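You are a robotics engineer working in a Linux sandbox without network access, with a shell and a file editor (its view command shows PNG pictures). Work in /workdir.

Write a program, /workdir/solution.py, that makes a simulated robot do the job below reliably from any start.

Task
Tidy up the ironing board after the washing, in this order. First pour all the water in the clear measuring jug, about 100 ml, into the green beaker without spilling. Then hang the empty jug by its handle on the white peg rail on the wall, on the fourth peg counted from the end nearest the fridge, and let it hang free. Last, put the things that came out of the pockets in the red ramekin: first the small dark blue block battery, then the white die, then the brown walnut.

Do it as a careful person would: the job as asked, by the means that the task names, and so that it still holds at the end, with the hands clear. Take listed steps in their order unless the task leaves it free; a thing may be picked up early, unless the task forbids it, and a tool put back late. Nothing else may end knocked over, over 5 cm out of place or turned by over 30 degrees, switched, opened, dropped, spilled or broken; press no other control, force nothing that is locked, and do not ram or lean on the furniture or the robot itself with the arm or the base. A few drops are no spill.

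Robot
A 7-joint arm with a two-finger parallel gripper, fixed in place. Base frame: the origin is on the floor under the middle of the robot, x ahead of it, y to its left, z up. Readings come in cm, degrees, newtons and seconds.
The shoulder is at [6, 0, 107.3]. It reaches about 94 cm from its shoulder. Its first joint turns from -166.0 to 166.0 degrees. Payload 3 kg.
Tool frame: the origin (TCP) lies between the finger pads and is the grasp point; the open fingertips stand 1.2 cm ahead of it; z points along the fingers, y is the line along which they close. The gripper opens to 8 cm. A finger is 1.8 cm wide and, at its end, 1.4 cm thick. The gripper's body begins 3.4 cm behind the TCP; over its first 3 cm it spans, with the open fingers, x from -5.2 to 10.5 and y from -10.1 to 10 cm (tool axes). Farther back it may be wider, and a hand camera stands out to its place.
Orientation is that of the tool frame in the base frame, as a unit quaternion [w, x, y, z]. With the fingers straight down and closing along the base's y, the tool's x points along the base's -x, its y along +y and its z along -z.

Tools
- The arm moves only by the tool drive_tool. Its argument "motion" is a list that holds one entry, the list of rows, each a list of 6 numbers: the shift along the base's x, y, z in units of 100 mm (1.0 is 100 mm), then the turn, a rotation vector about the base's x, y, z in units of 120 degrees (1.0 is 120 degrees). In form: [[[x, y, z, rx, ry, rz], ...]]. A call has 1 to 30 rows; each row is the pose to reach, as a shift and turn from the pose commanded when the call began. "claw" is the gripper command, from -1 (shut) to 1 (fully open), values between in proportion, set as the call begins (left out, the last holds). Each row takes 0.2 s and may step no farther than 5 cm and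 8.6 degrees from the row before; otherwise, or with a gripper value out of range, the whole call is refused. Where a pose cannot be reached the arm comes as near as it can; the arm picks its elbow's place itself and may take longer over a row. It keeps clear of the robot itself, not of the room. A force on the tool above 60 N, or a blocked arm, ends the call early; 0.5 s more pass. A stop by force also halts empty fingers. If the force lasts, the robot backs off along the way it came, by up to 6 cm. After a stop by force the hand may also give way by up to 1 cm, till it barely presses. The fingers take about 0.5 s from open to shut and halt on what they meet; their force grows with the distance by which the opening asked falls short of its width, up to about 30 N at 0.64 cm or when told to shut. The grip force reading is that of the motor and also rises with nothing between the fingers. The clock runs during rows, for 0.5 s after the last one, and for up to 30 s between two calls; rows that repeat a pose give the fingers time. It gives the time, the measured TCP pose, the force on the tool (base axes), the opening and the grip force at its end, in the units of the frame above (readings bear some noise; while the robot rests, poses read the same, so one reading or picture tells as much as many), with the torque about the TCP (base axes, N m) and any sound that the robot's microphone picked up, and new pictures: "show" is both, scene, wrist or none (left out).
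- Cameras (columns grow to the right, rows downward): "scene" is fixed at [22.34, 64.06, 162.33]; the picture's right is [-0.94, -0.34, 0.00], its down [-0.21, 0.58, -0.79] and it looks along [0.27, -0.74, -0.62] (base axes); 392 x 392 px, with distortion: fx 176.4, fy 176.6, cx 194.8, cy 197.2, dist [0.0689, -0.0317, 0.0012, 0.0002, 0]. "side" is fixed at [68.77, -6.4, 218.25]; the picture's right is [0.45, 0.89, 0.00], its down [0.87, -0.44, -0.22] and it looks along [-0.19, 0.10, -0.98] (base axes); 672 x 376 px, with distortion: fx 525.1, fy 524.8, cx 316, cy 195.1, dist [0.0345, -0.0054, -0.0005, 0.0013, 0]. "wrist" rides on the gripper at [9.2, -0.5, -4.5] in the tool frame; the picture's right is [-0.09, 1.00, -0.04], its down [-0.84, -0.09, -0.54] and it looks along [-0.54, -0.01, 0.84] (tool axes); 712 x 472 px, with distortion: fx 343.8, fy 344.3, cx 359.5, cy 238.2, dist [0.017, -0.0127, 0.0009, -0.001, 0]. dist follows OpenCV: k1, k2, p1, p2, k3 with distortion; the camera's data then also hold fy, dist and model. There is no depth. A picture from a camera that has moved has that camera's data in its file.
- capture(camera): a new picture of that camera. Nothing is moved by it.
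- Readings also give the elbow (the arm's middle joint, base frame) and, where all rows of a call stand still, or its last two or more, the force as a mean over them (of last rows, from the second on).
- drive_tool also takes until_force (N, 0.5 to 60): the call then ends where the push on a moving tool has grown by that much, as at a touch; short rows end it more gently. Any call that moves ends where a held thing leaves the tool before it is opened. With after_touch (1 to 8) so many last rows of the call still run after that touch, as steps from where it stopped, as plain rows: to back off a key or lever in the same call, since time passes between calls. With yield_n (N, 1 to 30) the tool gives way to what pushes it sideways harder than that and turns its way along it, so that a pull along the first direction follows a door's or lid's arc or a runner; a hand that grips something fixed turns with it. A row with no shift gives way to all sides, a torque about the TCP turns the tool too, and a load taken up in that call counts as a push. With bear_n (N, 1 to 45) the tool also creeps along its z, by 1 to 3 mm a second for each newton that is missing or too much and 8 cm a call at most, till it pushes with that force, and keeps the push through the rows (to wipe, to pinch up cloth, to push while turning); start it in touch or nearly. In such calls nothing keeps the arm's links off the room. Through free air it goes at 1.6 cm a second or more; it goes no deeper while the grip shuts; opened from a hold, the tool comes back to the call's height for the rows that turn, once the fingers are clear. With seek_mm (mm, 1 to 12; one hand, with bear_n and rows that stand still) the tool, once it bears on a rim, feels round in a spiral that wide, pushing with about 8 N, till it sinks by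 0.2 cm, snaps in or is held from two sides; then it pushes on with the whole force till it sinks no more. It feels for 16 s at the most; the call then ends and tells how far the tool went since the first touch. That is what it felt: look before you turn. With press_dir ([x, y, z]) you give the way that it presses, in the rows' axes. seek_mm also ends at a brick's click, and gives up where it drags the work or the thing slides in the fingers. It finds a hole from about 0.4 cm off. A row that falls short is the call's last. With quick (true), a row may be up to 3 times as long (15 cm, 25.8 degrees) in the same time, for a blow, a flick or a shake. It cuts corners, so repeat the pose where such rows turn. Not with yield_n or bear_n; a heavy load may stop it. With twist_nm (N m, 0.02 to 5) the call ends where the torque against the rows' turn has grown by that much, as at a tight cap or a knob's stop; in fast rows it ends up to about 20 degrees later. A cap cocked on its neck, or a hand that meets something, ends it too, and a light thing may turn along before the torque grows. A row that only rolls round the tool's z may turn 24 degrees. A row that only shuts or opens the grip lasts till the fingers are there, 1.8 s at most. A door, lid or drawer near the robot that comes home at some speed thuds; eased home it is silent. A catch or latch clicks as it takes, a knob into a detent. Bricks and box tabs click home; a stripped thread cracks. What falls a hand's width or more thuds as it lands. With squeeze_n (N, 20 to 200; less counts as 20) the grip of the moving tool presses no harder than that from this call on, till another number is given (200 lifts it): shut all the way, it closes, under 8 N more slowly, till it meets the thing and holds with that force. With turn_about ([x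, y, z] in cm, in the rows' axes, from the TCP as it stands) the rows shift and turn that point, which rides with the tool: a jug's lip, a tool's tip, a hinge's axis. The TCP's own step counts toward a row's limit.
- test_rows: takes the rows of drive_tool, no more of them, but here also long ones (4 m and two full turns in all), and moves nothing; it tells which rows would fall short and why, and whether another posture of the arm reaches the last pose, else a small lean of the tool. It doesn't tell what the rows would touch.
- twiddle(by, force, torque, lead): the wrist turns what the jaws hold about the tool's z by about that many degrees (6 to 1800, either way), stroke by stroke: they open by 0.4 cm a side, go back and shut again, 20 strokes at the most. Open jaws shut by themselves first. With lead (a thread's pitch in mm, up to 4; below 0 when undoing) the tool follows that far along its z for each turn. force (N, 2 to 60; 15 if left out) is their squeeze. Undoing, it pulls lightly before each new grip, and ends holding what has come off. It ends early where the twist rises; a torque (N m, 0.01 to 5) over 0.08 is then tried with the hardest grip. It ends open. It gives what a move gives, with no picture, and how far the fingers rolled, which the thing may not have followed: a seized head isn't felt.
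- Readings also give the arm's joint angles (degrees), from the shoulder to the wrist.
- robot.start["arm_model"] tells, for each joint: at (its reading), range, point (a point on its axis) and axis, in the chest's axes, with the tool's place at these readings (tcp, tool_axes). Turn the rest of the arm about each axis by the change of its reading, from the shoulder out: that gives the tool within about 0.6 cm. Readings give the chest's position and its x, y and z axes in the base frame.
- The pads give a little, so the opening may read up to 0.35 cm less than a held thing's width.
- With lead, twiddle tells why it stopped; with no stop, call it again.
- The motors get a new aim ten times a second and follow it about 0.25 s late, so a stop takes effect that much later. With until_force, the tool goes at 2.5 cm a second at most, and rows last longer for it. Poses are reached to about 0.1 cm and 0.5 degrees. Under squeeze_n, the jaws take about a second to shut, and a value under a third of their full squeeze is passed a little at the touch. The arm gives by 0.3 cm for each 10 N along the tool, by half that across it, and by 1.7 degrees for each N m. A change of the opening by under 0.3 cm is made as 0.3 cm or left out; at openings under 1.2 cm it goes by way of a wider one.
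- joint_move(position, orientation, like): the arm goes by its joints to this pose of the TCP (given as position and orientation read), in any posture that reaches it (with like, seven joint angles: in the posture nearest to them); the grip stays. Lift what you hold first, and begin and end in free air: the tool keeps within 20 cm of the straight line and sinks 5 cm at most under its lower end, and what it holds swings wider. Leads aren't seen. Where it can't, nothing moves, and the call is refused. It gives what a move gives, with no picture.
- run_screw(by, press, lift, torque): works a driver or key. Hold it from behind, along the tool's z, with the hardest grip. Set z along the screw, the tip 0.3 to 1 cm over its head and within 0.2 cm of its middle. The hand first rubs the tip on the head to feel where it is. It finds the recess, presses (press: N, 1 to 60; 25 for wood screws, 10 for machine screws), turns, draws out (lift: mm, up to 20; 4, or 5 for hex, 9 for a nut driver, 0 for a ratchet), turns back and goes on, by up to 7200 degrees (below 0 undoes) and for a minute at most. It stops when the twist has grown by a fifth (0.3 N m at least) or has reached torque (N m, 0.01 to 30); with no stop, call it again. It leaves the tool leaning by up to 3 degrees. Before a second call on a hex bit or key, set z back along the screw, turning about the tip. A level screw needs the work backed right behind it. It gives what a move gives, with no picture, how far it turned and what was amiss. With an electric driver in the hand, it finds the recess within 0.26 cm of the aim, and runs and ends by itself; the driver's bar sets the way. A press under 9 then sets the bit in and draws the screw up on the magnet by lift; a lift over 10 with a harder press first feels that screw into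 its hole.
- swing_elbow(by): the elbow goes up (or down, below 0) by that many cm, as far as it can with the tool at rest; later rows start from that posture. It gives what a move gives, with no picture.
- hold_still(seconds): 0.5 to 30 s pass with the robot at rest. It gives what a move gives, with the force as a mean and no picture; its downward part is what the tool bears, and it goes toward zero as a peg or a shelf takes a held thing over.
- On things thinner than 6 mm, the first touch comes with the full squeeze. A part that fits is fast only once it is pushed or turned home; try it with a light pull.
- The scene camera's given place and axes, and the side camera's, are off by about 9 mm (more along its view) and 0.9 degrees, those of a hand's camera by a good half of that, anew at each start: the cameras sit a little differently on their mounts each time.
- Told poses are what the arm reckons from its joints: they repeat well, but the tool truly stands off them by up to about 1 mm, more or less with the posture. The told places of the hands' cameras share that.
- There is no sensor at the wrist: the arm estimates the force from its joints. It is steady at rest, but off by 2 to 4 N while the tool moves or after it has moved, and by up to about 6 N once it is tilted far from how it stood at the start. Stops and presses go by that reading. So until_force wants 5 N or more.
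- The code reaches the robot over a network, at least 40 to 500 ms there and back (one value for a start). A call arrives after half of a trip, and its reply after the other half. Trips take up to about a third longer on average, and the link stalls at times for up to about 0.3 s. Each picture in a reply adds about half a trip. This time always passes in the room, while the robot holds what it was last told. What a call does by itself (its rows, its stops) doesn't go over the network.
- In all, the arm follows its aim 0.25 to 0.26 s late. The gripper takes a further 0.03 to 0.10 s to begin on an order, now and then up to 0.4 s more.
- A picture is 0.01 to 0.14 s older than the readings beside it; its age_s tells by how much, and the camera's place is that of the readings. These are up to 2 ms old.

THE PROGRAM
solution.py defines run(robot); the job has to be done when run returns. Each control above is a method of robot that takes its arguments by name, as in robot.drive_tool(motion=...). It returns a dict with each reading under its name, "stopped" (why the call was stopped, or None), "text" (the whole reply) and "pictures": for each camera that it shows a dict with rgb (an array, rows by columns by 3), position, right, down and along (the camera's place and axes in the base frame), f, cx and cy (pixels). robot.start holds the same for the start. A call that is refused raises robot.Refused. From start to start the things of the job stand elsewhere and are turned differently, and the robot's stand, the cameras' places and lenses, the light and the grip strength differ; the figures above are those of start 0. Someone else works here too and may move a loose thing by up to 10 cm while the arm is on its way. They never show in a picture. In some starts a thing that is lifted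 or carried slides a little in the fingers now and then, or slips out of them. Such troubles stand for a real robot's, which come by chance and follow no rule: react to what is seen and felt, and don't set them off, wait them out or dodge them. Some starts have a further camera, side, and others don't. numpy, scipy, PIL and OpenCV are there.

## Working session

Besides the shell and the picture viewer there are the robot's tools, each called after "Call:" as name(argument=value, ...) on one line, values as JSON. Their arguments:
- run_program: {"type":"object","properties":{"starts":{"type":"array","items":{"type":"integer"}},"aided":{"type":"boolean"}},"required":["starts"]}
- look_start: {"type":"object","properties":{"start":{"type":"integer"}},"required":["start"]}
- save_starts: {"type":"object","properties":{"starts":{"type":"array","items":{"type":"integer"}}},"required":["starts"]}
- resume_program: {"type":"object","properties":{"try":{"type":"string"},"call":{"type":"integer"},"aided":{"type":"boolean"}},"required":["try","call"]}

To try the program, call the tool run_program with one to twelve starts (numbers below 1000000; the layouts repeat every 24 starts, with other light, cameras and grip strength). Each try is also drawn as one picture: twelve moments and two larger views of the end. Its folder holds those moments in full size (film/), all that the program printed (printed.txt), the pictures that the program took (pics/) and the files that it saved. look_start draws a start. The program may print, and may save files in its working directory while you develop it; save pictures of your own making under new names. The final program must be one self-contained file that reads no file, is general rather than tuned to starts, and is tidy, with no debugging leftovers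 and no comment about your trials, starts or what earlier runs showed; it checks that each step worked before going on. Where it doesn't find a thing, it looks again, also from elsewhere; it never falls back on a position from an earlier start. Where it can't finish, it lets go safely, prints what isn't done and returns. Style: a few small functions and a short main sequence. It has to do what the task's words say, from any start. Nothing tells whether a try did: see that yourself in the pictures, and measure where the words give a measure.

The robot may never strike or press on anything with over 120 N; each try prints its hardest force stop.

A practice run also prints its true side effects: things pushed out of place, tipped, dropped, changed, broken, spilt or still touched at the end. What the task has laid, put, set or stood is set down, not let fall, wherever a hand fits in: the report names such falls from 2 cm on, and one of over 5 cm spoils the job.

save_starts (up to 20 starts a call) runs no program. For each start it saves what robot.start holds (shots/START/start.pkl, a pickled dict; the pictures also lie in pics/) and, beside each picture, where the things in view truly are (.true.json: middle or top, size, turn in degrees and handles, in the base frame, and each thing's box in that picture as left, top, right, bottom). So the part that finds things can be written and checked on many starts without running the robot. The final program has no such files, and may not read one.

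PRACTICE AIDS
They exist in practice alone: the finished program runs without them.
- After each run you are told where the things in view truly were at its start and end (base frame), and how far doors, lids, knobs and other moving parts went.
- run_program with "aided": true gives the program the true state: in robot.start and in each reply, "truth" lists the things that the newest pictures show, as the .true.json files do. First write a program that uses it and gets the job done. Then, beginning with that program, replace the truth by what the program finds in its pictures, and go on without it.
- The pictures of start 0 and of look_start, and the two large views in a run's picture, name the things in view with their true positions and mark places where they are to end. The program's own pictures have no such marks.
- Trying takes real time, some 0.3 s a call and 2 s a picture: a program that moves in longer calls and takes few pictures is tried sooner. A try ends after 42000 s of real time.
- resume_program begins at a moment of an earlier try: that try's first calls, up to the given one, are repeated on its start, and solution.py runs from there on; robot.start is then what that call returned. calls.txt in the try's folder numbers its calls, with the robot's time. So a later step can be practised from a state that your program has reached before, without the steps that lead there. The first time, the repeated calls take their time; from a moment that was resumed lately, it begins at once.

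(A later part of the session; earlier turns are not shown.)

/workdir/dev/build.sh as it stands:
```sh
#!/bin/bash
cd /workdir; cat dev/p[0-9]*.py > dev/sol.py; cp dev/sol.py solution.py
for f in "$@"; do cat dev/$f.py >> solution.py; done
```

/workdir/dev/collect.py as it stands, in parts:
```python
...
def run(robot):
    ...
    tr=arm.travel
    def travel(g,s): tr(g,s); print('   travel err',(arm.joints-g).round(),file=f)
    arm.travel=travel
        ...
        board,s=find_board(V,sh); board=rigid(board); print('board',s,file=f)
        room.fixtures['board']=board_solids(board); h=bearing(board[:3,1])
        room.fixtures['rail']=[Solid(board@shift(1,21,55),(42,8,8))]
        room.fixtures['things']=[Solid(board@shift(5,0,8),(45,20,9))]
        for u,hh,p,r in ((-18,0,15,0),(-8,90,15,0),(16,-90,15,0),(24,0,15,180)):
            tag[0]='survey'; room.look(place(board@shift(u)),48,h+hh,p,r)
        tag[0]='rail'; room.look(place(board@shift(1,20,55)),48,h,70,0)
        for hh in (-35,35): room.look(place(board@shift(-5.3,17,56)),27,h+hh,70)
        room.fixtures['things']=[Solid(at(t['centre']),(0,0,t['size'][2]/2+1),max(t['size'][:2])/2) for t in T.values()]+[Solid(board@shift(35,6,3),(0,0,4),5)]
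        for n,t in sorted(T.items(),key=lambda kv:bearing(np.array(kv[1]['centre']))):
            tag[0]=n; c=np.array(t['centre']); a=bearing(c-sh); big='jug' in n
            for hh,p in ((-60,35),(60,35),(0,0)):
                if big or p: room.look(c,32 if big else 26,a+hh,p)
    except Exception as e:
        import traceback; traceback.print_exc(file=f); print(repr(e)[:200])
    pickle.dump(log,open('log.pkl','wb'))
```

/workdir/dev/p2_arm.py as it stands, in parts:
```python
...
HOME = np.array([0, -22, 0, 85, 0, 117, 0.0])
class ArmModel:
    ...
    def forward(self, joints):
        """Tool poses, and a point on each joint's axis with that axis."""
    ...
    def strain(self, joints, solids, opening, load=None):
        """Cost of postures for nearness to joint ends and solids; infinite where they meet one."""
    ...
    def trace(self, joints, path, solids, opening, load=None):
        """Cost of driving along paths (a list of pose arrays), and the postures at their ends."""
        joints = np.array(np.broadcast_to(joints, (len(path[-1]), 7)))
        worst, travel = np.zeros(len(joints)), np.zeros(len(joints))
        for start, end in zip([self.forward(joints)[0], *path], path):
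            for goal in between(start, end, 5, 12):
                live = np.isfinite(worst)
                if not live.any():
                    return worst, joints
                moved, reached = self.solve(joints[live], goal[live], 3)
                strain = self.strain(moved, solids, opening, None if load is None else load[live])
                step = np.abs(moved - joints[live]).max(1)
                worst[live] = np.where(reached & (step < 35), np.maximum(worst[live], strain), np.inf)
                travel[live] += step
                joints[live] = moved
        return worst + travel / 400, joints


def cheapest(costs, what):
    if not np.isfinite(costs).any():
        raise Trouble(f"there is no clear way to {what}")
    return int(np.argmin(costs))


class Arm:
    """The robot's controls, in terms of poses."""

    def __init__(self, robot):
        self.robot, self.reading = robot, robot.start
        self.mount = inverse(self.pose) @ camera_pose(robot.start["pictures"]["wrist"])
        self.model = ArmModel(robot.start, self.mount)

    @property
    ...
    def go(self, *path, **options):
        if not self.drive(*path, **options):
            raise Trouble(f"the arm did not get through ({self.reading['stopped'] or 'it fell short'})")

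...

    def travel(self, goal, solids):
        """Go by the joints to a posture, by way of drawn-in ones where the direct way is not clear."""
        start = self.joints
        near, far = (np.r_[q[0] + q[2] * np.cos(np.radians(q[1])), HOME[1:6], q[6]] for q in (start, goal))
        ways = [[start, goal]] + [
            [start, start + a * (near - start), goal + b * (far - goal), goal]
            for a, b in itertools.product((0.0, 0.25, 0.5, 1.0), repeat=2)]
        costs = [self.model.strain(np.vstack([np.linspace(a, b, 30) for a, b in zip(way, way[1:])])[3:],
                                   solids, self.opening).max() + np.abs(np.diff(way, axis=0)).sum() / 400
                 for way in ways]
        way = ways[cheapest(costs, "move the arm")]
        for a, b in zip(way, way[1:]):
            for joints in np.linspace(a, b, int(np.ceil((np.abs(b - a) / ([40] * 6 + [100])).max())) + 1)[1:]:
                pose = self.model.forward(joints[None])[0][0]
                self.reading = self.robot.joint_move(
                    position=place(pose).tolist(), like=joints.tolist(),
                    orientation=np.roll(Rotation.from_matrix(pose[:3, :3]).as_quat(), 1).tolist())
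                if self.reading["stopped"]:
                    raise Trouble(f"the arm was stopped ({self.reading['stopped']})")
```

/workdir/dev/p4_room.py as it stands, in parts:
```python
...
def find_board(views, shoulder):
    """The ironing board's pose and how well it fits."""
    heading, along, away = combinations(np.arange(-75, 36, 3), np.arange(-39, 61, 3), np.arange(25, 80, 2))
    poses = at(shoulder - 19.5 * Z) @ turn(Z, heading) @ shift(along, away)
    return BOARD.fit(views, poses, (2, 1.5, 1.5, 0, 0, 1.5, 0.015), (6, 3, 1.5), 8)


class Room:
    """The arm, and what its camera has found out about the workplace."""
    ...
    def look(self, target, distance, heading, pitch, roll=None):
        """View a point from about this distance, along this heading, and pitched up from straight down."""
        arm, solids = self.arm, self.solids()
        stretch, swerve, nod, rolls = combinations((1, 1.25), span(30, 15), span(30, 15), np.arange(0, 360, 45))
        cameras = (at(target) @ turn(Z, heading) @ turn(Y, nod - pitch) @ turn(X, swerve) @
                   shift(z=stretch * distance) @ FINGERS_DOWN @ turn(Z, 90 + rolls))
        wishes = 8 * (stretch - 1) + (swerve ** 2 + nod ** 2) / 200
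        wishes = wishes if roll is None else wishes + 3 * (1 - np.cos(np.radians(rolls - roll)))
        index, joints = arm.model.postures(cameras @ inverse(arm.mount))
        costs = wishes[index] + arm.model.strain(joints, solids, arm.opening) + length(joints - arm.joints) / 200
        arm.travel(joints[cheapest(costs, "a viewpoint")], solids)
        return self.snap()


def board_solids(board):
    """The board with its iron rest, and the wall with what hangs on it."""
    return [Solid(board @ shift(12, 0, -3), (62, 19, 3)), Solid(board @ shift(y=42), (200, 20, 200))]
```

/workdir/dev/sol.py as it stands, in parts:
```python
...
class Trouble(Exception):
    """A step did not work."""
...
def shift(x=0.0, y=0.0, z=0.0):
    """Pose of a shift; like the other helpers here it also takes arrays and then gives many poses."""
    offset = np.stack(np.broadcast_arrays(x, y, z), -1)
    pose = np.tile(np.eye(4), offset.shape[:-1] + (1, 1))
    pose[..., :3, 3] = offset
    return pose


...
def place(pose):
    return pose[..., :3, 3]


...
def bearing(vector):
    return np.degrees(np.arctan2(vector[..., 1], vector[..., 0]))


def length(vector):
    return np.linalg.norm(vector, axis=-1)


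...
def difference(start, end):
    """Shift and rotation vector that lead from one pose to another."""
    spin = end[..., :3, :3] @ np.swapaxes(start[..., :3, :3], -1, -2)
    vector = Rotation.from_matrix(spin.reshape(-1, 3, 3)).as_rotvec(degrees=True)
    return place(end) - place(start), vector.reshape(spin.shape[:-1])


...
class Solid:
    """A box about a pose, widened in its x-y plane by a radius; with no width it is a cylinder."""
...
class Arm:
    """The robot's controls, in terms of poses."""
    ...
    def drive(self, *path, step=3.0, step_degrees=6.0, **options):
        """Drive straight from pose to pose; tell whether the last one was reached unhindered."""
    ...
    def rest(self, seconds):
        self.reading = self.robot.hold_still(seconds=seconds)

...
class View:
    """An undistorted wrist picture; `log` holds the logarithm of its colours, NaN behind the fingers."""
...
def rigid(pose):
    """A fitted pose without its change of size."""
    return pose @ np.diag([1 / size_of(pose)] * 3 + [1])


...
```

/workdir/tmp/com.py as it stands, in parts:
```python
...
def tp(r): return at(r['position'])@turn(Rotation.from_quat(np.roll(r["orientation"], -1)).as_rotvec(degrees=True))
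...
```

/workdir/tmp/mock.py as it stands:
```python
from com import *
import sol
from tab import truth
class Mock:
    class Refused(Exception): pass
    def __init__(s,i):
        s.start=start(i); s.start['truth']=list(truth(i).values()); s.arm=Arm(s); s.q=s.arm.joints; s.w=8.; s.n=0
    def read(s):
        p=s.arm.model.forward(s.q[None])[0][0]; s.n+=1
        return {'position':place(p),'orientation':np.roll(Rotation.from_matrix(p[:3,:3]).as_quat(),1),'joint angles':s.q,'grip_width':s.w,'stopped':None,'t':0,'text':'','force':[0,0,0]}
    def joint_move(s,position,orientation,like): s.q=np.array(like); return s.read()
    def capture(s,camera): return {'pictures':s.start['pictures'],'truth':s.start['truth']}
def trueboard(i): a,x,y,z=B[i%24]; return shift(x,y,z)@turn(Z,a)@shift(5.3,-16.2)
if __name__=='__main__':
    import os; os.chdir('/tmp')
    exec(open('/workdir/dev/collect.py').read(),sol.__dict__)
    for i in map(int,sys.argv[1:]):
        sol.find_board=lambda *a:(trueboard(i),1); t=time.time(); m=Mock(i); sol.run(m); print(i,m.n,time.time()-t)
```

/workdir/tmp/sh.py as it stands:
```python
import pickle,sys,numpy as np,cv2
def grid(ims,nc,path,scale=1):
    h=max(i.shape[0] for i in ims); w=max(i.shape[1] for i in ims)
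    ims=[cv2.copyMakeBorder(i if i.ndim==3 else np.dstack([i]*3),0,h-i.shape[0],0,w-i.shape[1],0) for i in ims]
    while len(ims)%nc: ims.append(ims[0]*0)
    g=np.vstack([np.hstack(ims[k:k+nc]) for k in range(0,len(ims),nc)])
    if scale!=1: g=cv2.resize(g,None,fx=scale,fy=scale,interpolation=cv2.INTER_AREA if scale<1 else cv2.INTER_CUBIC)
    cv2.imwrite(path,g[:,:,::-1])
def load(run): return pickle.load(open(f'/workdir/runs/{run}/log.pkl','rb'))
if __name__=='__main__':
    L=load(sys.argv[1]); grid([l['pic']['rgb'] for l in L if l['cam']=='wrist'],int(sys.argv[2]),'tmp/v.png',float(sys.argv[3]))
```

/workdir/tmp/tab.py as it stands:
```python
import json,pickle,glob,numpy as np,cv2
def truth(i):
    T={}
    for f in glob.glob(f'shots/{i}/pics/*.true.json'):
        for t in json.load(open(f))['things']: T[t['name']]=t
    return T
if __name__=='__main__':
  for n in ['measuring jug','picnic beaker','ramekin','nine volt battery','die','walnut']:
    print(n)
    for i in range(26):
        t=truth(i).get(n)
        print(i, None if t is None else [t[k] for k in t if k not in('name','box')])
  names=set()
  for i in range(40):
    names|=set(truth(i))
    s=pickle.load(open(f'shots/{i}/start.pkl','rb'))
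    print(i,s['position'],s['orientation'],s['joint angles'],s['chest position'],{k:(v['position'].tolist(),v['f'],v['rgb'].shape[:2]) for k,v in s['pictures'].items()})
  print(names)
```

```bash
cd /workdir && python3 - <<'EOF'
s=open('dev/p2_arm.py').read()
i=s.index('    def travel(self')
s=s[:i]+'''    def travel(self, postures, costs, solids, what):
        """Go by the joints to the cheapest posture to which the way is clear; tell which one that is."""
        for choice in np.argsort(costs)[:min(8, np.isfinite(costs).sum())]:
            way = self.model.route(self.joints, postures[choice], solids, self.opening)
            if way is not None:
                for start, end in zip(way, way[1:]):
                    count = int(np.ceil((np.abs(end - start) / ([40] * 6 + [100])).max()))
                    for joints in np.linspace(start, end, count + 1)[1:]:
                        self.set_joints(joints)
                return choice
        raise Trouble(f"there is no clear way to {what}")

    def set_joints(self, joints):
        pose = self.model.forward(joints[None])[0][0]
        quaternion = np.roll(Rotation.from_matrix(pose[:3, :3]).as_quat(), 1)
        self.reading = self.robot.joint_move(position=place(pose).tolist(), orientation=quaternion.tolist(),
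                                             like=joints.tolist())
        if self.reading["stopped"]:
            raise Trouble(f"the arm was stopped ({self.reading['stopped']})")


'''
s=s.replace('''        return worst + travel / 400, joints

''','''        return worst + travel / 400, joints

    def route(self, start, goal, solids, opening):
        """Postures that lead clear from one to another: directly, or by way of two drawn-in ones."""
        ends, random = np.array([start, goal]), np.random.default_rng(0)
        strains = self.strain(np.linspace(start, goal, 30), solids, opening)
        if strains[2:].max() < min(strains[[0, -1]].max(), 10) + 1:
            return ends
        homes = np.array([np.r_[q[0] + q[2] * np.cos(np.radians(q[1])), HOME[1:6], q[6]] for q in ends])
        stops = ends + random.random((200, 2, 1)) * (homes - ends + random.normal(0, 20, (200, 2, 7)))
        ways = np.array([(start, *pair, goal) for pair in stops])
        postures = np.linspace(ways[:, :-1], ways[:, 1:], 16, axis=2).reshape(-1, 7)
        costs = self.strain(postures, solids, opening).reshape(len(ways), -1)[:, 2:].mean(1)
        costs += length(np.diff(ways, axis=1)).sum(1) / 400
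        return ways[np.argmin(costs)] if np.isfinite(costs).any() else None

''')
open('dev/p2_arm.py','w').write(s)
s=open('dev/p4_room.py').read()
s=s.replace('arm.travel(joints[cheapest(costs, "a viewpoint")], solids)','arm.travel(joints, costs, solids, "a viewpoint")')
open('dev/p4_room.py','w').write(s)
s=open('dev/collect.py').read()
s=s.replace("def travel(g,s): tr(g,s); print('   travel err',(arm.joints-g).round(),file=f)","def travel(g,*a): k=tr(g,*a); print('   travel err',(arm.joints-g[k]).round(),file=f); return k")
open('dev/collect.py','w').write(s)
EOF
dev/build.sh collect; python3 tmp/mock.py $(seq 0 23) | tr '\n' ';' | cut -c1-900
```

```text
0 17 0.9593601226806641;1 18 0.9269185066223145;2 16 0.9631772041320801;3 14 0.9402086734771729;4 17 0.9288425445556641;5 19 1.0940747261047363;6 16 0.9503931999206543;7 18 1.0589594841003418;8 15 0.9522995948791504;9 17 1.0455114841461182;10 18 0.895967960357666;11 16 0.9308524131774902;12 17 0.9695541858673096;13 20 0.9708232879638672;14 18 0.9935364723205566;15 17 1.046783447265625;16 14 0.9044365882873535;17 16 0.8987162113189697;18 14 0.9074339866638184;19 17 0.9224739074707031;20 15 0.9053356647491455;21 15 0.9523859024047852;22 22 1.240607738494873;23 17 0.9032924175262451;
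```

Call:
run_program(starts=[0,9], aided=true)

```text
start 0: the program ran to its end; ended at 109 s after 78 calls; force stops 0; side effects: none; picture: runs/007_start0/film.png
truly, at the start (base frame, cm): measuring jug middle [73.6, 7.0, 95.0], turned 41.0 degrees; picnic beaker middle [35.5, 44.3, 92.5], turned 8.0 degrees; nine volt battery middle [47.3, 4.0, 89.0], turned -20.0 degrees; ramekin middle [65.6, -9.7, 89.8], turned 5.0 degrees; die middle [55.6, 21.8, 88.7], turned 73.0 degrees; walnut middle [61.2, -19.5, 89.2], turned 111.0 degrees
truly, at the end (base frame, cm): measuring jug middle [73.6, 7.0, 95.0], turned 41.0 degrees; picnic beaker middle [35.5, 44.3, 92.5], turned 8.0 degrees; nine volt battery middle [47.3, 4.0, 89.0], turned -20.0 degrees; ramekin middle [65.6, -9.7, 89.8], turned 5.0 degrees; die middle [55.6, 21.8, 88.7], turned 73.0 degrees; walnut middle [61.2, -19.5, 89.2], turned 111.0 degrees

start 9: the program ran to its end; ended at 36 s after 24 calls; force stops 0; side effects: none; picture: runs/007_start9/film.png
truly, at the start (base frame, cm): measuring jug middle [39.0, 48.6, 96.1], turned 180.0 degrees; picnic beaker middle [17.0, 37.4, 93.6], turned -99.0 degrees; nine volt battery middle [58.7, 54.0, 90.2], turned -91.0 degrees; ramekin middle [68.2, 59.2, 91.0], turned 46.0 degrees; die middle [78.8, 40.1, 89.7], turned -60.0 degrees; walnut middle [66.3, 39.7, 90.4], turned -174.0 degrees
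truly, at the end (base frame, cm): measuring jug middle [39.0, 48.6, 96.1], turned 180.0 degrees; picnic beaker middle [17.0, 37.4, 93.6], turned -99.0 degrees; nine volt battery middle [58.7, 54.0, 90.2], turned -91.0 degrees; ramekin middle [68.2, 59.2, 91.0], turned 46.0 degrees; die middle [78.8, 40.1, 89.7], turned -60.0 degrees; walnut middle [66.3, 39.7, 90.4], turned -174.0 degrees
Refused('it found no way there; nothing moved')
```

```bash
cd /workdir && cut -c1-130 runs/007_start0/log.txt | head -40; echo; cut -c1-130 runs/007_start9/log.txt | grep -v File | tail -22; tail -5 runs/007_start9/calls.txt | cut -c1-400
```

```text
   travel err [-2.  0.  1. -0.  1.  0. -1.]
sweep 1.6 4 [  5.2 -26.1   1.9  93.2  -1.3 117.6  -3.8] [-0.02 -0.02 -0.05]
   travel err [ 1.  0. -1. -0. -1.  0.  1.]
sweep 4.7 11 [ 48.8 -26.1   0.   93.2  -2.6 117.7  -2.3] [-0.03 -0.01 -0.03]
   travel err [ 2.  0. -1. -0. -1.  0.  1.]
sweep 6.9 17 [ 89.3 -26.1  -0.5  93.2  -2.6 117.6  -2.2] [ 0.07 -0.02 -0.01]
board 0.4118364309173783
   travel err [-2.  0.  1. -0.  0.  0. -0.]
survey 12.4 30 [ 43.5 -15.1  -1.  103.7  -2.3 109.1  -4.5] [ 0.03 -0.05 -0.05]
   travel err [ 0.  0. -0. -0. -0.  0. -0.]
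survey 16.7 38 [ 2.790e+01 -2.020e+01 -1.000e-01  1.138e+02 -1.690e+01  8.040e+01
 -1.070e+02] [ 0.01 -0.   -0.04]
   travel err [ 2.  0. -2. -0. -0. -0.  1.]
survey 21.8 48 [ -2.7 -12.3  -4.2 105.4  18.8  93.4  30.5] [ 0.01 -0.   -0.02]
   travel err [ 0. -0. -0.  0.  0. -0. -0.]
survey 24.2 53 [-26.3 -15.3  -1.3 120.5  49.8  66.4  87.5] [0.01 0.01 0.02]
   travel err [ 1. -0. -1.  0. -1. -0.  0.]
rail 29.1 63 [ -2.2 -21.4  -2.7  66.7  24.1 103.9 -38.3] [ 0.04 -0.04 -0.07]
   travel err [-1. -0.  1.  0.  0. -1.  0.]
rail 32.5 72 [ 40.   -7.6   5.7  66.4 -23.9  91.6  28.2] [ 0.03 -0.01 -0.05]
   travel err [-0.  0.  0. -0. -0.  0.  0.]
rail 37.4 82 [  16.7  -22.    -4.7   93.5   26.4   64.6 -101.4] [ 0.06  0.01 -0.03]
   travel err [ 1. -0. -1.  0.  0. -0. -0.]
walnut 43.2 96 [ -3.4   4.5 -10.  113.7  -2.6  62.8  62.4] [-0.02  0.02 -0.02]
   travel err [ 1. -0. -1. -0.  0.  0. -0.]
walnut 46.4 104 [-4.89e+01  2.44e+01 -1.00e-01  1.01e+02  5.08e+01  9.27e+01  1.50e+01] [0.01 0.03 0.02]
   travel err [-0. -0.  0. -0. -0. -0.  0.]
ramekin 50.8 113 [  5.9   7.4  -9.4 108.9  -2.3  64.7  61.8] [-0.01  0.02 -0.04]
   travel err [ 0. -0. -0.  0.  0. -0. -0.]
ramekin 54.7 122 [-38.8  26.5   0.9  97.2  51.2  92.9  16.8] [0.   0.07 0.01]
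   travel err [-0.  0.  0. -0. -0.  0.  0.]
dosing ball 58.0 130 [ 6.1 16.  -9.  99.6  7.1 55.1 44.9] [ 0.01  0.02 -0.04]
   travel err [ 1. -0. -1.  0.  1.  0. -0.]
dosing ball 61.5 138 [-31.   28.1   1.7  99.7  72.5  74.4  51. ] [0.02 0.06 0.  ]
   travel err [-1.  0.  1. -0. -0.  0. -0.]
nine volt battery 68.5 153 [ 28.9  -6.6  -4.3 127.7 -16.3  81.6  41.6] [ 0.    0.03 -0.02]
   travel err [ 3.  0. -3. -0.  0.  0. -0.]
nine volt battery 72.4 161 [-19.9   1.4  -2.2 123.   28.3  91.5 -22.4] [ 0.   -0.03 -0.04]
   travel err [-2.  0.  2. -0.  1. -0. -0.]
measuring jug 77.7 172 [  29.6   -8.5   -3.9  132.3  -81.6   44.5 -101.5] [0.1  0.02 0.  ]

survey 22.8 53 [15.3 23.5 -4.1 73.6 50.8 79.7 94.7] [-0.01  0.05  0.05]
   travel err [-3.  0.  2. -0.  1.  1. -1.]
rail 29.0 65 [ 30.7 -18.2  -1.5  80.4  22.   70.6 -86.1] [ 0.07 -0.01 -0.04]
   travel err [-3.  0.  3. -0.  1.  0. -0.]
rail 33.5 75 [40.3 -9.8  6.6 79.5 27.7 71.6 26.5] [-0.04  0.02 -0.  ]
Traceback (most recent call last):
Refused: it found no way there; nothing moved
19 29.1 s capture
20 31.4 s joint_move
21 33.5 s joint_move
22 33.6 s capture
23 35.5 s joint_move
```

```bash
cd /workdir && cat > tmp/t5.py <<'EOF'
from com import *
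from mock import *
L=load('007_start9'); m=Mock(9); room=Room(m); arm=room.arm
V=[View(l['pic'],tp(l['state']),8,room.calibration) for l in L]
board=rigid(find_board(V[:3],arm.model.shoulder)[0]); h=bearing(board[:3,1])
room.fixtures['board']=board_solids(board)
room.fixtures['rail']=[Solid(board@shift(1,21,55),(42,8,8))]
room.fixtures['things']=[Solid(board@shift(5,0,8),(45,20,9))]
arm.reading=L[-1]['state']; print(arm.joints,place(arm.pose))
jm=m.joint_move
def j(position,orientation,like): print(np.array(like),np.array(position),arm.model.forward(np.array([like]))[1][0,3]); return jm(position,orientation,like)
m.joint_move=j
room.look(place(board@shift(-5.3,17,56)),27,h+35,70)
print(L[-1]['truth'].keys(), L[-1]['truth'].get('dosing ball')); print(L[-1]['state']['text'])
EOF
python3 tmp/t5.py
```

```text
[40.3 -9.8  6.6 79.5 27.7 71.6 26.5] [ 37.29  46.14 151.88]
[31.5   5.58  4.61 76.47 64.81 87.25 58.1 ] [ 43.1   49.36 144.39] [ 15.26   6.44 137.94]
[ 22.71  20.96   2.61  73.45 101.92 102.91  89.69] [ 53.37  45.52 143.75] [ 23.39   7.68 133.85]
dict_keys(['measuring jug', 'picnic beaker', 'nine volt battery', 'ramekin', 'die', 'walnut', 'dosing ball', 'ironing board']) {'name': 'dosing ball', 'centre': [81.7, 49.2, 91.6], 'size': [6.4, 6.4, 5.5], 'yaw': -91.0, 'tilt': 0, 'foot_top_z': [88.9, 94.4]}
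t: 33.5
position: [37.29, 46.14, 151.88]
orientation: [0.12, -0.169, 0.903, 0.377]
force: [-0.8, -0.4, 0.6]
moment: [-0.16, 0.01, -0.21]
grip_width: 7.99
grasp_force: 0.0
joint angles: [40.3, -9.8, 6.6, 79.5, 27.7, 71.6, 26.5]
elbow: [7.4, 2.5, 139.78]
chest position: [0.01, -0.0, 107.29]
chest axes: [[1.0, 0.0, 0.0], [0.0, 1.0, 0.0], [0.0, 0.0, 1.0]]
```

View /workdir/runs/007_start9/film.png

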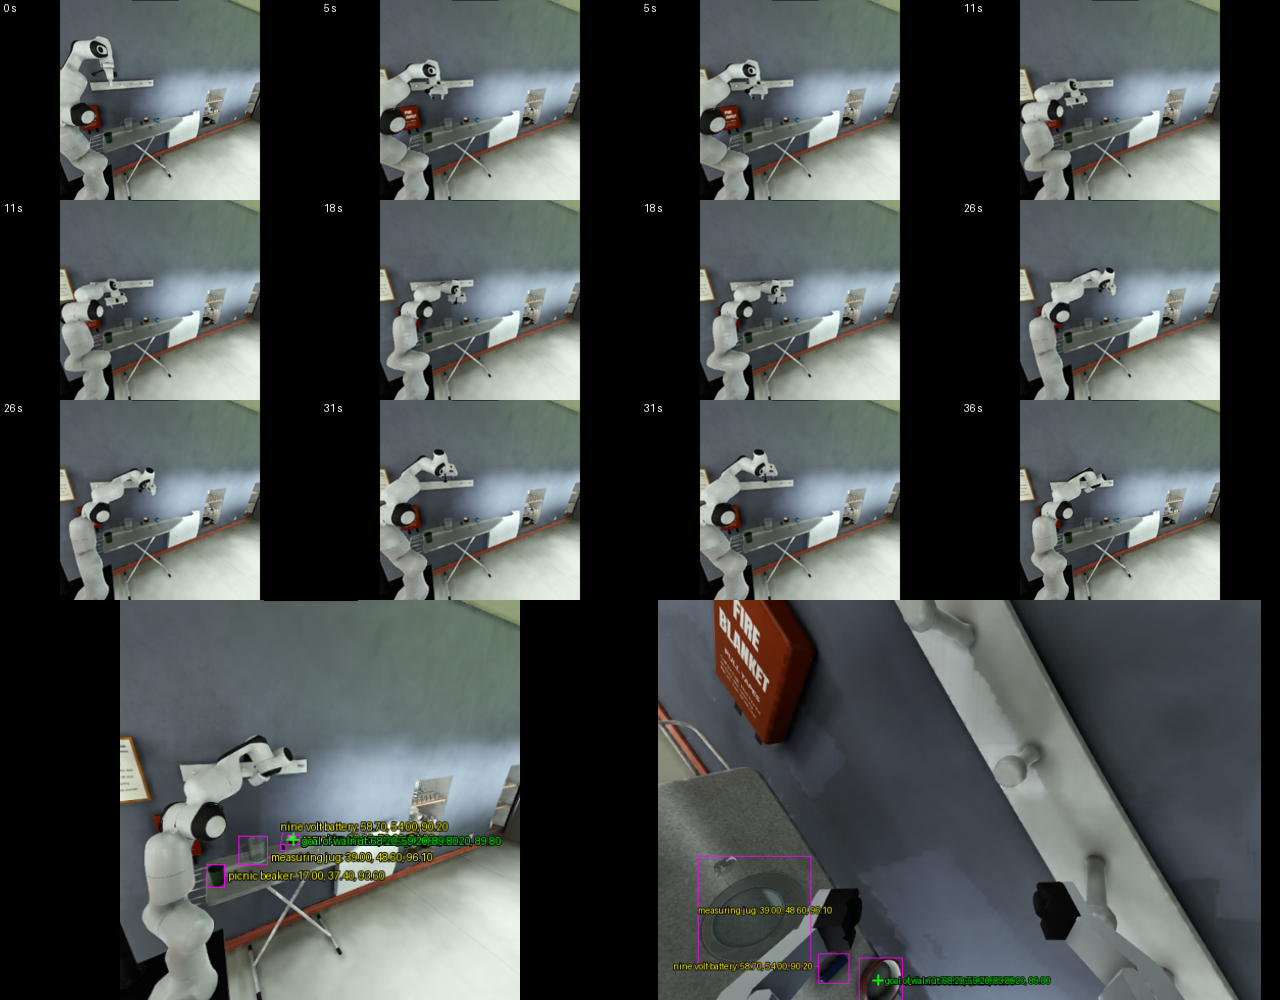

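```bash
cd /workdir && cat > dev/probe.py <<'EOF'
def run(robot):
    arm=Arm(robot) if 'wrist' in robot.start.get('pictures',{}) else None
    print(list(robot.start.keys()), list(robot.start.get('pictures',{})))
    import time
    g=np.array([ 22.71,20.96,2.61,73.45,101.92,102.91,89.69]); P=arm.model.forward(g[None])[0][0]
    o,s=difference(arm.pose,P)
    print(robot.test_rows(motion=[[[*o/10,*s/120]]])['text'])
    q0=arm.joints
    for k in (1,.75,.5):
        t=time.time()
        try: arm.set_joints(q0+k*(g-q0)); print(k,'ok',arm.joints,time.time()-t); break
        except robot.Refused as e: print(k,e,time.time()-t)
    t=time.time(); t1=arm.reading['t']; print(arm.drive(P),arm.joints,time.time()-t,arm.reading['t']-t1)
    t=time.time(); arm.rest(5); print(time.time()-t)
EOF
dev/build.sh probe
```

```text
(no output)
```

Call:
resume_program(try="007_start9", call=23, aided=true)

```text
start 9: the program crashed; ended at 36 s after 0 calls; force stops 0; side effects: none; picture: runs/008_start9/film.png
truly, at the start (base frame, cm): measuring jug middle [39.0, 48.6, 96.1], turned 180.0 degrees; picnic beaker middle [17.0, 37.4, 93.6], turned -99.0 degrees; nine volt battery middle [58.7, 54.0, 90.2], turned -91.0 degrees; ramekin middle [68.2, 59.2, 91.0], turned 46.0 degrees; die middle [78.8, 40.1, 89.7], turned -60.0 degrees; walnut middle [66.3, 39.7, 90.4], turned -174.0 degrees
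truly, at the end (base frame, cm): measuring jug middle [39.0, 48.6, 96.1], turned 180.0 degrees; picnic beaker middle [17.0, 37.4, 93.6], turned -99.0 degrees; nine volt battery middle [58.7, 54.0, 90.2], turned -91.0 degrees; ramekin middle [68.2, 59.2, 91.0], turned 46.0 degrees; die middle [78.8, 40.1, 89.7], turned -60.0 degrees; walnut middle [66.3, 39.7, 90.4], turned -174.0 degrees
['stopped', 'text', 't', 'position', 'orientation', 'force', 'moment', 'grip_width', 'grasp_force', 'joint angles', 'elbow', 'chest position', 'chest axes', 'truth', 'pictures', 'arm_model'] []
Traceback (most recent call last):
  File "solution.py", line 545, in run
    g=np.array([ 22.71,20.96,2.61,73.45,101.92,102.91,89.69]); P=arm.model.forward(g[None])[0][0]
                                                                 ^^^^^^^^^
AttributeError: 'NoneType' object has no attribute 'model'
```

```bash
cd /workdir && sed -i "s/    arm=Arm(robot) if.*/    robot.start['pictures']=robot.capture(camera='wrist')['pictures']; arm=Arm(robot)/; /print(list(robot.start.keys/d" dev/probe.py && dev/build.sh probe
```

```text
(no output)
```

Call:
resume_program(try="007_start9", call=23, aided=true)

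```text
start 9: the program ran to its end; ended at 45 s after 7 calls; force stops 0; side effects: none; picture: runs/009_start9/film.png
truly, at the start (base frame, cm): measuring jug middle [39.0, 48.6, 96.1], turned 180.0 degrees; picnic beaker middle [17.0, 37.4, 93.6], turned -99.0 degrees; nine volt battery middle [58.7, 54.0, 90.2], turned -91.0 degrees; ramekin middle [68.2, 59.2, 91.0], turned 46.0 degrees; die middle [78.8, 40.1, 89.7], turned -60.0 degrees; walnut middle [66.3, 39.7, 90.4], turned -174.0 degrees
truly, at the end (base frame, cm): measuring jug middle [39.0, 48.6, 96.1], turned 180.0 degrees; picnic beaker middle [17.0, 37.4, 93.6], turned -99.0 degrees; nine volt battery middle [58.7, 54.0, 90.2], turned -91.0 degrees; ramekin middle [68.2, 59.2, 91.0], turned 46.0 degrees; die middle [78.8, 40.1, 89.7], turned -60.0 degrees; walnut middle [66.3, 39.7, 90.4], turned -174.0 degrees
every row is in reach
1 it found no way there; nothing moved 0.19023466110229492
0.75 it found no way there; nothing moved 0.1572885513305664
0.5 ok [29.6 13.5  0.7 74.5 83.6 95.6 74. ] 1.4811618328094482
True [ 22.4  20.8   3.   73.9 102.1 102.8  89.5] 2.151672601699829 1.8000000000000043
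5.4323694705963135
```

```bash
cd /workdir && python3 - <<'EOF'
s=open('dev/p2_arm.py').read()
i=s.index('    def set_joints(self')
s=s[:i]+'''    def set_joints(self, joints):
        """A short move by the joints; where the robot refuses it, the tool is driven along the same way."""
        poses = self.model.forward(np.linspace(self.joints, joints, 4)[1:])[0]
        quaternion = np.roll(Rotation.from_matrix(poses[-1, :3, :3]).as_quat(), 1)
        try:
            self.reading = self.robot.joint_move(position=place(poses[-1]).tolist(),
                                                 orientation=quaternion.tolist(), like=joints.tolist())
        except self.robot.Refused:
            self.go(*poses)
        if self.reading["stopped"]:
            raise Trouble(f"the arm was stopped ({self.reading['stopped']})")


'''
open('dev/p2_arm.py','w').write(s)
s=open('dev/collect.py').read()
s=s.replace("for t in T.values()]","for n,t in T.items() if max(t['size'])<30]").replace("            tag[0]=n;","            if n.split()[-1] not in 'jug beaker battery ramekin die walnut'.split(): continue\n            tag[0]=n;")
open('dev/collect.py','w').write(s)
EOF
dev/build.sh collect
```

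```text
(no output)
```

Call:
run_program(starts=[1,2,3,4,5,6,7,8,9,10,11,12], aided=true)

```text
start 1: the program ran to its end; ended at 117 s after 76 calls; force stops 0; side effects: none; picture: runs/010_start1/film.png
truly, at the start (base frame, cm): measuring jug middle [29.9, 37.3, 94.2], turned 104.0 degrees; picnic beaker middle [27.0, 59.9, 91.7], turned -92.0 degrees; nine volt battery middle [75.8, 32.7, 88.2], turned 72.0 degrees; ramekin middle [64.4, 38.0, 89.1], turned -49.0 degrees; die middle [58.7, 55.2, 87.9], turned 146.0 degrees; walnut middle [74.0, 45.0, 88.4], turned -41.0 degrees
truly, at the end (base frame, cm): measuring jug middle [29.9, 37.3, 94.2], turned 104.0 degrees; picnic beaker middle [27.0, 59.9, 91.7], turned -92.0 degrees; nine volt battery middle [75.8, 32.7, 88.2], turned 72.0 degrees; ramekin middle [60.5, 45.8, 89.1], turned -48.0 degrees; die middle [58.7, 55.2, 87.9], turned 146.0 degrees; walnut middle [74.0, 45.0, 88.4], turned -41.0 degrees; ironing board middle [53.1, 44.7, 42.9], turned 2.0 degrees

start 2: the program ran to its end; ended at 42 s after 25 calls; force stops 0; side effects: none; picture: runs/010_start2/film.png
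truly, at the start (base frame, cm): measuring jug middle [9.4, 35.4, 94.8], turned 100.0 degrees; picnic beaker middle [9.7, 61.8, 92.3], turned 26.0 degrees; nine volt battery middle [34.2, 58.5, 88.8], turned -102.0 degrees; ramekin middle [43.9, 44.7, 89.7], turned 37.0 degrees; die middle [43.5, 65.4, 88.5], turned -152.0 degrees; walnut middle [41.6, 34.8, 89.0], turned -38.0 degrees
truly, at the end (base frame, cm): measuring jug middle [9.4, 35.4, 94.8], turned 100.0 degrees; picnic beaker middle [9.7, 61.8, 92.3], turned 26.0 degrees; nine volt battery middle [34.2, 58.5, 88.8], turned -102.0 degrees; ramekin middle [43.9, 44.7, 89.7], turned 37.0 degrees; die middle [43.5, 65.4, 88.5], turned -152.0 degrees; walnut middle [41.6, 34.8, 89.0], turned -38.0 degrees
Trouble('the arm did not get through (it fell short)')

start 3: the program ran to its end; ended at 97 s after 71 calls; force stops 0; side effects: none; picture: runs/010_start3/film.png
truly, at the start (base frame, cm): measuring jug middle [40.5, 36.9, 94.7], turned 81.0 degrees; picnic beaker middle [11.3, 29.7, 92.2], turned 59.0 degrees; nine volt battery middle [64.8, 29.7, 88.8], turned 155.0 degrees; ramekin middle [55.2, 46.1, 89.6], turned 66.0 degrees; die middle [45.0, 24.2, 88.3], turned -163.0 degrees; walnut middle [77.7, 21.1, 89.0], turned -52.0 degrees
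truly, at the end (base frame, cm): measuring jug middle [40.5, 36.9, 94.7], turned 81.0 degrees; picnic beaker middle [11.3, 29.7, 92.2], turned 59.0 degrees; nine volt battery middle [64.8, 29.7, 88.8], turned 155.0 degrees; ramekin middle [55.2, 46.1, 89.6], turned 66.0 degrees; die middle [45.0, 24.2, 88.3], turned -163.0 degrees; walnut middle [77.7, 21.1, 89.0], turned -52.0 degrees; ironing board middle [54.2, 37.2, 43.4], turned 5.0 degrees

start 4: the program ran to its end; ended at 99 s after 72 calls; force stops 0; side effects: none; picture: runs/010_start4/film.png
truly, at the start (base frame, cm): measuring jug middle [39.4, 57.5, 95.1], turned -62.0 degrees; picnic beaker middle [29.7, 33.5, 92.6], turned -38.0 degrees; nine volt battery middle [58.0, 38.2, 89.1], turned -39.0 degrees; ramekin middle [58.2, 30.8, 90.0], turned 22.0 degrees; die middle [55.7, 57.6, 88.7], turned -35.0 degrees; walnut middle [68.0, 30.4, 89.3], turned 78.0 degrees
truly, at the end (base frame, cm): measuring jug middle [39.4, 57.5, 95.1], turned -62.0 degrees; picnic beaker middle [29.7, 33.5, 92.6], turned -38.0 degrees; nine volt battery middle [58.0, 38.2, 89.1], turned -39.0 degrees; ramekin middle [58.2, 30.8, 90.0], turned 22.0 degrees; die middle [55.7, 57.6, 88.7], turned -35.0 degrees; walnut middle [68.0, 30.4, 89.3], turned 78.0 degrees; ironing board middle [53.9, 46.0, 43.8], turned -1.0 degrees

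start 5: the program ran to its end; ended at 95 s after 71 calls; force stops 0; side effects: none; picture: runs/010_start5/film.png
truly, at the start (base frame, cm): measuring jug middle [64.9, 39.8, 95.5], turned 88.0 degrees; picnic beaker middle [34.7, 60.2, 93.0], turned 166.0 degrees; nine volt battery middle [53.1, 12.2, 89.6], turned 84.0 degrees; ramekin middle [65.3, 8.0, 90.4], turned 33.0 degrees; die middle [49.2, 21.4, 89.2], turned 0.0 degrees; walnut middle [77.5, 24.3, 89.8], turned -65.0 degrees
truly, at the end (base frame, cm): measuring jug middle [64.9, 39.8, 95.5], turned 88.0 degrees; picnic beaker middle [34.7, 60.2, 93.0], turned 166.0 degrees; nine volt battery middle [53.1, 12.2, 89.6], turned 84.0 degrees; ramekin middle [65.3, 8.0, 90.4], turned 33.0 degrees; die middle [49.2, 21.4, 89.2], turned 0.0 degrees; walnut middle [77.5, 24.3, 89.8], turned -65.0 degrees

start 6: the program ran to its end; ended at 104 s after 72 calls; force stops 0; side effects: none; picture: runs/010_start6/film.png
truly, at the start (base frame, cm): measuring jug middle [-0.6, 60.2, 94.7], turned -158.0 degrees; picnic beaker middle [-0.5, 44.0, 92.3], turned -20.0 degrees; nine volt battery middle [22.9, 62.5, 88.8], turned 10.0 degrees; ramekin middle [29.7, 40.9, 89.6], turned 82.0 degrees; die middle [13.8, 67.6, 88.4], turned -140.0 degrees; walnut middle [51.4, 40.1, 89.0], turned 166.0 degrees
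truly, at the end (base frame, cm): measuring jug middle [-0.6, 60.2, 94.7], turned -158.0 degrees; picnic beaker middle [-0.5, 44.0, 92.3], turned -20.0 degrees; nine volt battery middle [22.9, 62.5, 88.8], turned 10.0 degrees; ramekin middle [29.7, 40.9, 89.6], turned 82.0 degrees; die middle [13.8, 67.6, 88.4], turned -140.0 degrees; walnut middle [51.4, 40.1, 89.0], turned 166.0 degrees; ironing board middle [27.6, 51.6, 43.4], turned 4.0 degrees; dosing ball middle [48.2, 59.2, 90.2], turned -86.0 degrees

start 7: the program ran to its end; ended at 85 s after 69 calls; force stops 0; side effects: none; picture: runs/010_start7/film.png
truly, at the start (base frame, cm): measuring jug middle [39.0, 50.9, 94.7], turned 83.0 degrees; picnic beaker middle [17.9, 33.2, 92.2], turned -116.0 degrees; nine volt battery middle [48.1, 35.5, 88.7], turned 114.0 degrees; ramekin middle [67.3, 51.2, 89.5], turned -7.0 degrees; die middle [57.9, 45.8, 88.3], turned -65.0 degrees; walnut middle [68.1, 32.0, 88.9], turned -131.0 degrees
truly, at the end (base frame, cm): measuring jug middle [39.0, 50.9, 94.7], turned 83.0 degrees; picnic beaker middle [17.9, 33.2, 92.2], turned -116.0 degrees; nine volt battery middle [48.1, 35.5, 88.7], turned 114.0 degrees; ramekin middle [67.3, 51.2, 89.5], turned -7.0 degrees; die middle [57.9, 45.8, 88.3], turned -65.0 degrees; walnut middle [68.1, 32.0, 88.9], turned -131.0 degrees; ironing board middle [58.6, 46.8, 43.4], turned 3.0 degrees

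start 8: the program ran to its end; ended at 123 s after 77 calls; force stops 0; side effects: none; picture: runs/010_start8/film.png
truly, at the start (base frame, cm): measuring jug middle [49.2, 42.6, 95.8], turned -3.0 degrees; picnic beaker middle [31.4, 37.9, 93.3], turned -107.0 degrees; nine volt battery middle [69.0, 54.1, 89.9], turned -168.0 degrees; ramekin middle [65.6, 36.0, 90.7], turned -95.0 degrees; die middle [50.2, 58.0, 89.5], turned -67.0 degrees; walnut middle [60.6, 47.6, 90.1], turned 132.0 degrees
truly, at the end (base frame, cm): measuring jug middle [49.2, 42.6, 95.8], turned -3.0 degrees; picnic beaker middle [31.4, 37.9, 93.3], turned -107.0 degrees; nine volt battery middle [69.0, 54.1, 89.9], turned -168.0 degrees; ramekin middle [65.6, 36.0, 90.7], turned -95.0 degrees; die middle [50.2, 58.0, 89.5], turned -67.0 degrees; walnut middle [60.6, 47.6, 90.1], turned 132.0 degrees; ironing board middle [55.6, 44.8, 44.5], turned 2.0 degrees

start 9: the program ran to its end; ended at 86 s after 64 calls; force stops 0; side effects: none; picture: runs/010_start9/film.png
truly, at the start (base frame, cm): measuring jug middle [39.0, 48.6, 96.1], turned 180.0 degrees; picnic beaker middle [17.0, 37.4, 93.6], turned -99.0 degrees; nine volt battery middle [58.7, 54.0, 90.2], turned -91.0 degrees; ramekin middle [68.2, 59.2, 91.0], turned 46.0 degrees; die middle [78.8, 40.1, 89.7], turned -60.0 degrees; walnut middle [66.3, 39.7, 90.4], turned -174.0 degrees
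truly, at the end (base frame, cm): measuring jug middle [39.0, 48.6, 96.1], turned 180.0 degrees; picnic beaker middle [17.0, 37.4, 93.6], turned -99.0 degrees; nine volt battery middle [58.7, 54.0, 90.2], turned -91.0 degrees; ramekin middle [68.2, 59.2, 91.0], turned 46.0 degrees; die middle [78.8, 40.1, 89.7], turned -60.0 degrees; walnut middle [66.3, 39.7, 90.4], turned -174.0 degrees; ironing board middle [60.6, 43.4, 44.8], turned -1.0 degrees

start 10: the program ran to its end; ended at 123 s after 74 calls; force stops 0; side effects: none; picture: runs/010_start10/film.png
truly, at the start (base frame, cm): measuring jug middle [51.5, 34.7, 94.3], turned 33.0 degrees; picnic beaker middle [19.2, 58.0, 91.9], turned -114.0 degrees; nine volt battery middle [47.7, 14.8, 88.4], turned 53.0 degrees; ramekin middle [65.0, 25.8, 89.2], turned 75.0 degrees; die middle [61.2, 50.0, 88.0], turned -129.0 degrees; walnut middle [79.9, 26.9, 88.6], turned 77.0 degrees
truly, at the end (base frame, cm): measuring jug middle [51.5, 34.7, 94.3], turned 33.0 degrees; picnic beaker middle [19.2, 58.0, 91.9], turned -114.0 degrees; nine volt battery middle [47.7, 14.8, 88.4], turned 53.0 degrees; ramekin middle [65.0, 25.8, 89.2], turned 75.0 degrees; die middle [61.2, 50.0, 88.0], turned -129.0 degrees; walnut middle [79.9, 26.9, 88.6], turned 77.0 degrees

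start 11: the program ran to its end; ended at 102 s after 67 calls; force stops 0; side effects: none; picture: runs/010_start11/film.png
truly, at the start (base frame, cm): measuring jug middle [28.7, 39.0, 95.3], turned 6.0 degrees; picnic beaker middle [5.5, 42.9, 92.8], turned 124.0 degrees; nine volt battery middle [66.3, 35.8, 89.3], turned 103.0 degrees; ramekin middle [43.5, 41.2, 90.2], turned -96.0 degrees; die middle [44.3, 50.9, 88.9], turned 81.0 degrees; walnut middle [59.0, 28.6, 89.5], turned -9.0 degrees
truly, at the end (base frame, cm): measuring jug middle [28.7, 39.0, 95.3], turned 6.0 degrees; picnic beaker middle [5.5, 42.9, 92.8], turned 124.0 degrees; nine volt battery middle [66.3, 35.8, 89.3], turned 103.0 degrees; ramekin middle [43.5, 41.2, 90.2], turned -96.0 degrees; die middle [44.3, 50.9, 88.9], turned 81.0 degrees; walnut middle [59.0, 28.6, 89.5], turned -9.0 degrees
Trouble('the arm did not get through (it fell short)')

start 12: the program ran to its end; ended at 100 s after 73 calls; force stops 0; side effects: none; picture: runs/010_start12/film.png
truly, at the start (base frame, cm): measuring jug middle [56.8, 49.1, 95.0], turned -34.0 degrees; picnic beaker middle [35.5, 26.0, 92.6], turned -170.0 degrees; nine volt battery middle [75.7, 25.8, 89.1], turned 27.0 degrees; ramekin middle [77.7, 40.5, 89.9], turned -109.0 degrees; die middle [74.5, 53.0, 88.7], turned 93.0 degrees; walnut middle [83.2, 21.7, 89.3], turned -65.0 degrees
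truly, at the end (base frame, cm): measuring jug middle [56.8, 49.1, 95.0], turned -34.0 degrees; picnic beaker middle [35.5, 26.0, 92.6], turned -170.0 degrees; nine volt battery middle [75.7, 25.8, 89.1], turned 27.0 degrees; ramekin middle [77.7, 40.5, 89.9], turned -109.0 degrees; die middle [74.5, 53.0, 88.7], turned 93.0 degrees; walnut middle [83.2, 21.7, 89.3], turned -65.0 degrees; ironing board middle [66.4, 38.7, 43.7], turned -6.0 degrees
```

```bash
cd /workdir && for i in 2 11; do grep -v "File\|^    \|travel" runs/010_start$i/log.txt | tail -4 | cut -c1-100; tail -4 runs/010_start$i/calls.txt; done; grep -c drive_tool runs/010*/calls.txt | tr '\n' ' '; grep -h "travel err" runs/010*/log.txt | tr -d '[].' | awk '{m=0; for(i=3;i<=NF;i++){v=$i<0?-$i:$i; if(v>m)m=v}; if(m>6)print}'; python3 -c "
import sys; sys.path[:0]=['tmp']
from sh import *
import glob
grid([cv2.imread(f'runs/010_start{i}/film.png')[600:,:,::-1] for i in (2,11)],1,'tmp/v.png')"
```

```text
During handling of the above exception, another exception occurred:

Traceback (most recent call last):
<run_path>.Trouble: the arm did not get through (it fell short)
19 33.0 s joint_move
20 35.4 s joint_move
21 35.7 s capture
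22 41.4 s drive_tool
During handling of the above exception, another exception occurred:

Traceback (most recent call last):
<run_path>.Trouble: the arm did not get through (it fell short)
61 94.1 s capture
62 95.9 s joint_move
63 97.4 s joint_move
64 101.8 s drive_tool
runs/010_start1/calls.txt:3 runs/010_start10/calls.txt:0 runs/010_start11/calls.txt:3 runs/010_start12/calls.txt:1 runs/010_start2/calls.txt:3 runs/010_start3/calls.txt:2 runs/010_start4/calls.txt:0 runs/010_start5/calls.txt:0 runs/010_start6/calls.txt:3 runs/010_start7/calls.txt:1 runs/010_start8/calls.txt:2 runs/010_start9/calls.txt:1    travel err  8 -0 -5  0 -2  0  2
   travel err -9  0 10  0  0 -0  0
   travel err -7 -0  7  0 -0 -0  1
   travel err  6  0 -7  0  1  0 -1
   travel err -8 -0  8  0 -1 -0  0
   travel err  21   0 -21   0  -1  -1  -0
   travel err -17  -0  17   0  -0  -0   0
   travel err  7  0 -4 -0 -2  0  3
   travel err  50  12 -27   0 -29  -1  17
   travel err -9 -0  9  0  1 -0 -1
   travel err -15   0  15   0  -1  -0   0
    def travel(g,*a): k=tr(g,*a); print('   travel err',(armjoints-gk)round(),file=f); return k
   travel err  12   0 -13  -0   1   0  -1
   travel err -14   0  13   0   0  -1  -0
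   travel err  10   0 -10  -0  -1   0   0
   travel err  9  0 -9 -0 -0 -0  0
   travel err  8 -0 -5 -0 -2  0  2
   travel err  7 -0 -6  0 -1 -0  1
    def travel(g,*a): k=tr(g,*a); print('   travel err',(armjoints-gk)round(),file=f); return k
   travel err  22   7  -9   0 -17  -0  11
   travel err -6 -0  7  0 -1 -1  1
   travel err  11   0 -11  -0   0   0  -0
   travel err  15  -1 -14  -0  -3   2   4
   travel err -16  -0  16   0   1  -1  -0
   travel err  13   0 -13  -0   0   0  -0
   travel err -17  -0  17   0  -0  -0   0
   travel err  13  -0 -12  -0  -0   0   0
   travel err  29  -0 -20   0 -14  -1   8
   travel err -7 -0  8  0 -0 -0  0
   travel err -21  -0  21  -0   1   0  -0
   travel err  21   8 -17   2 -16  -7  10
   travel err  8 -0 -8  0  0 -0 -0
   travel err -17   0  17  -0  -1   0   0
   travel err  11  -0 -11   0  -1  -0   0
```

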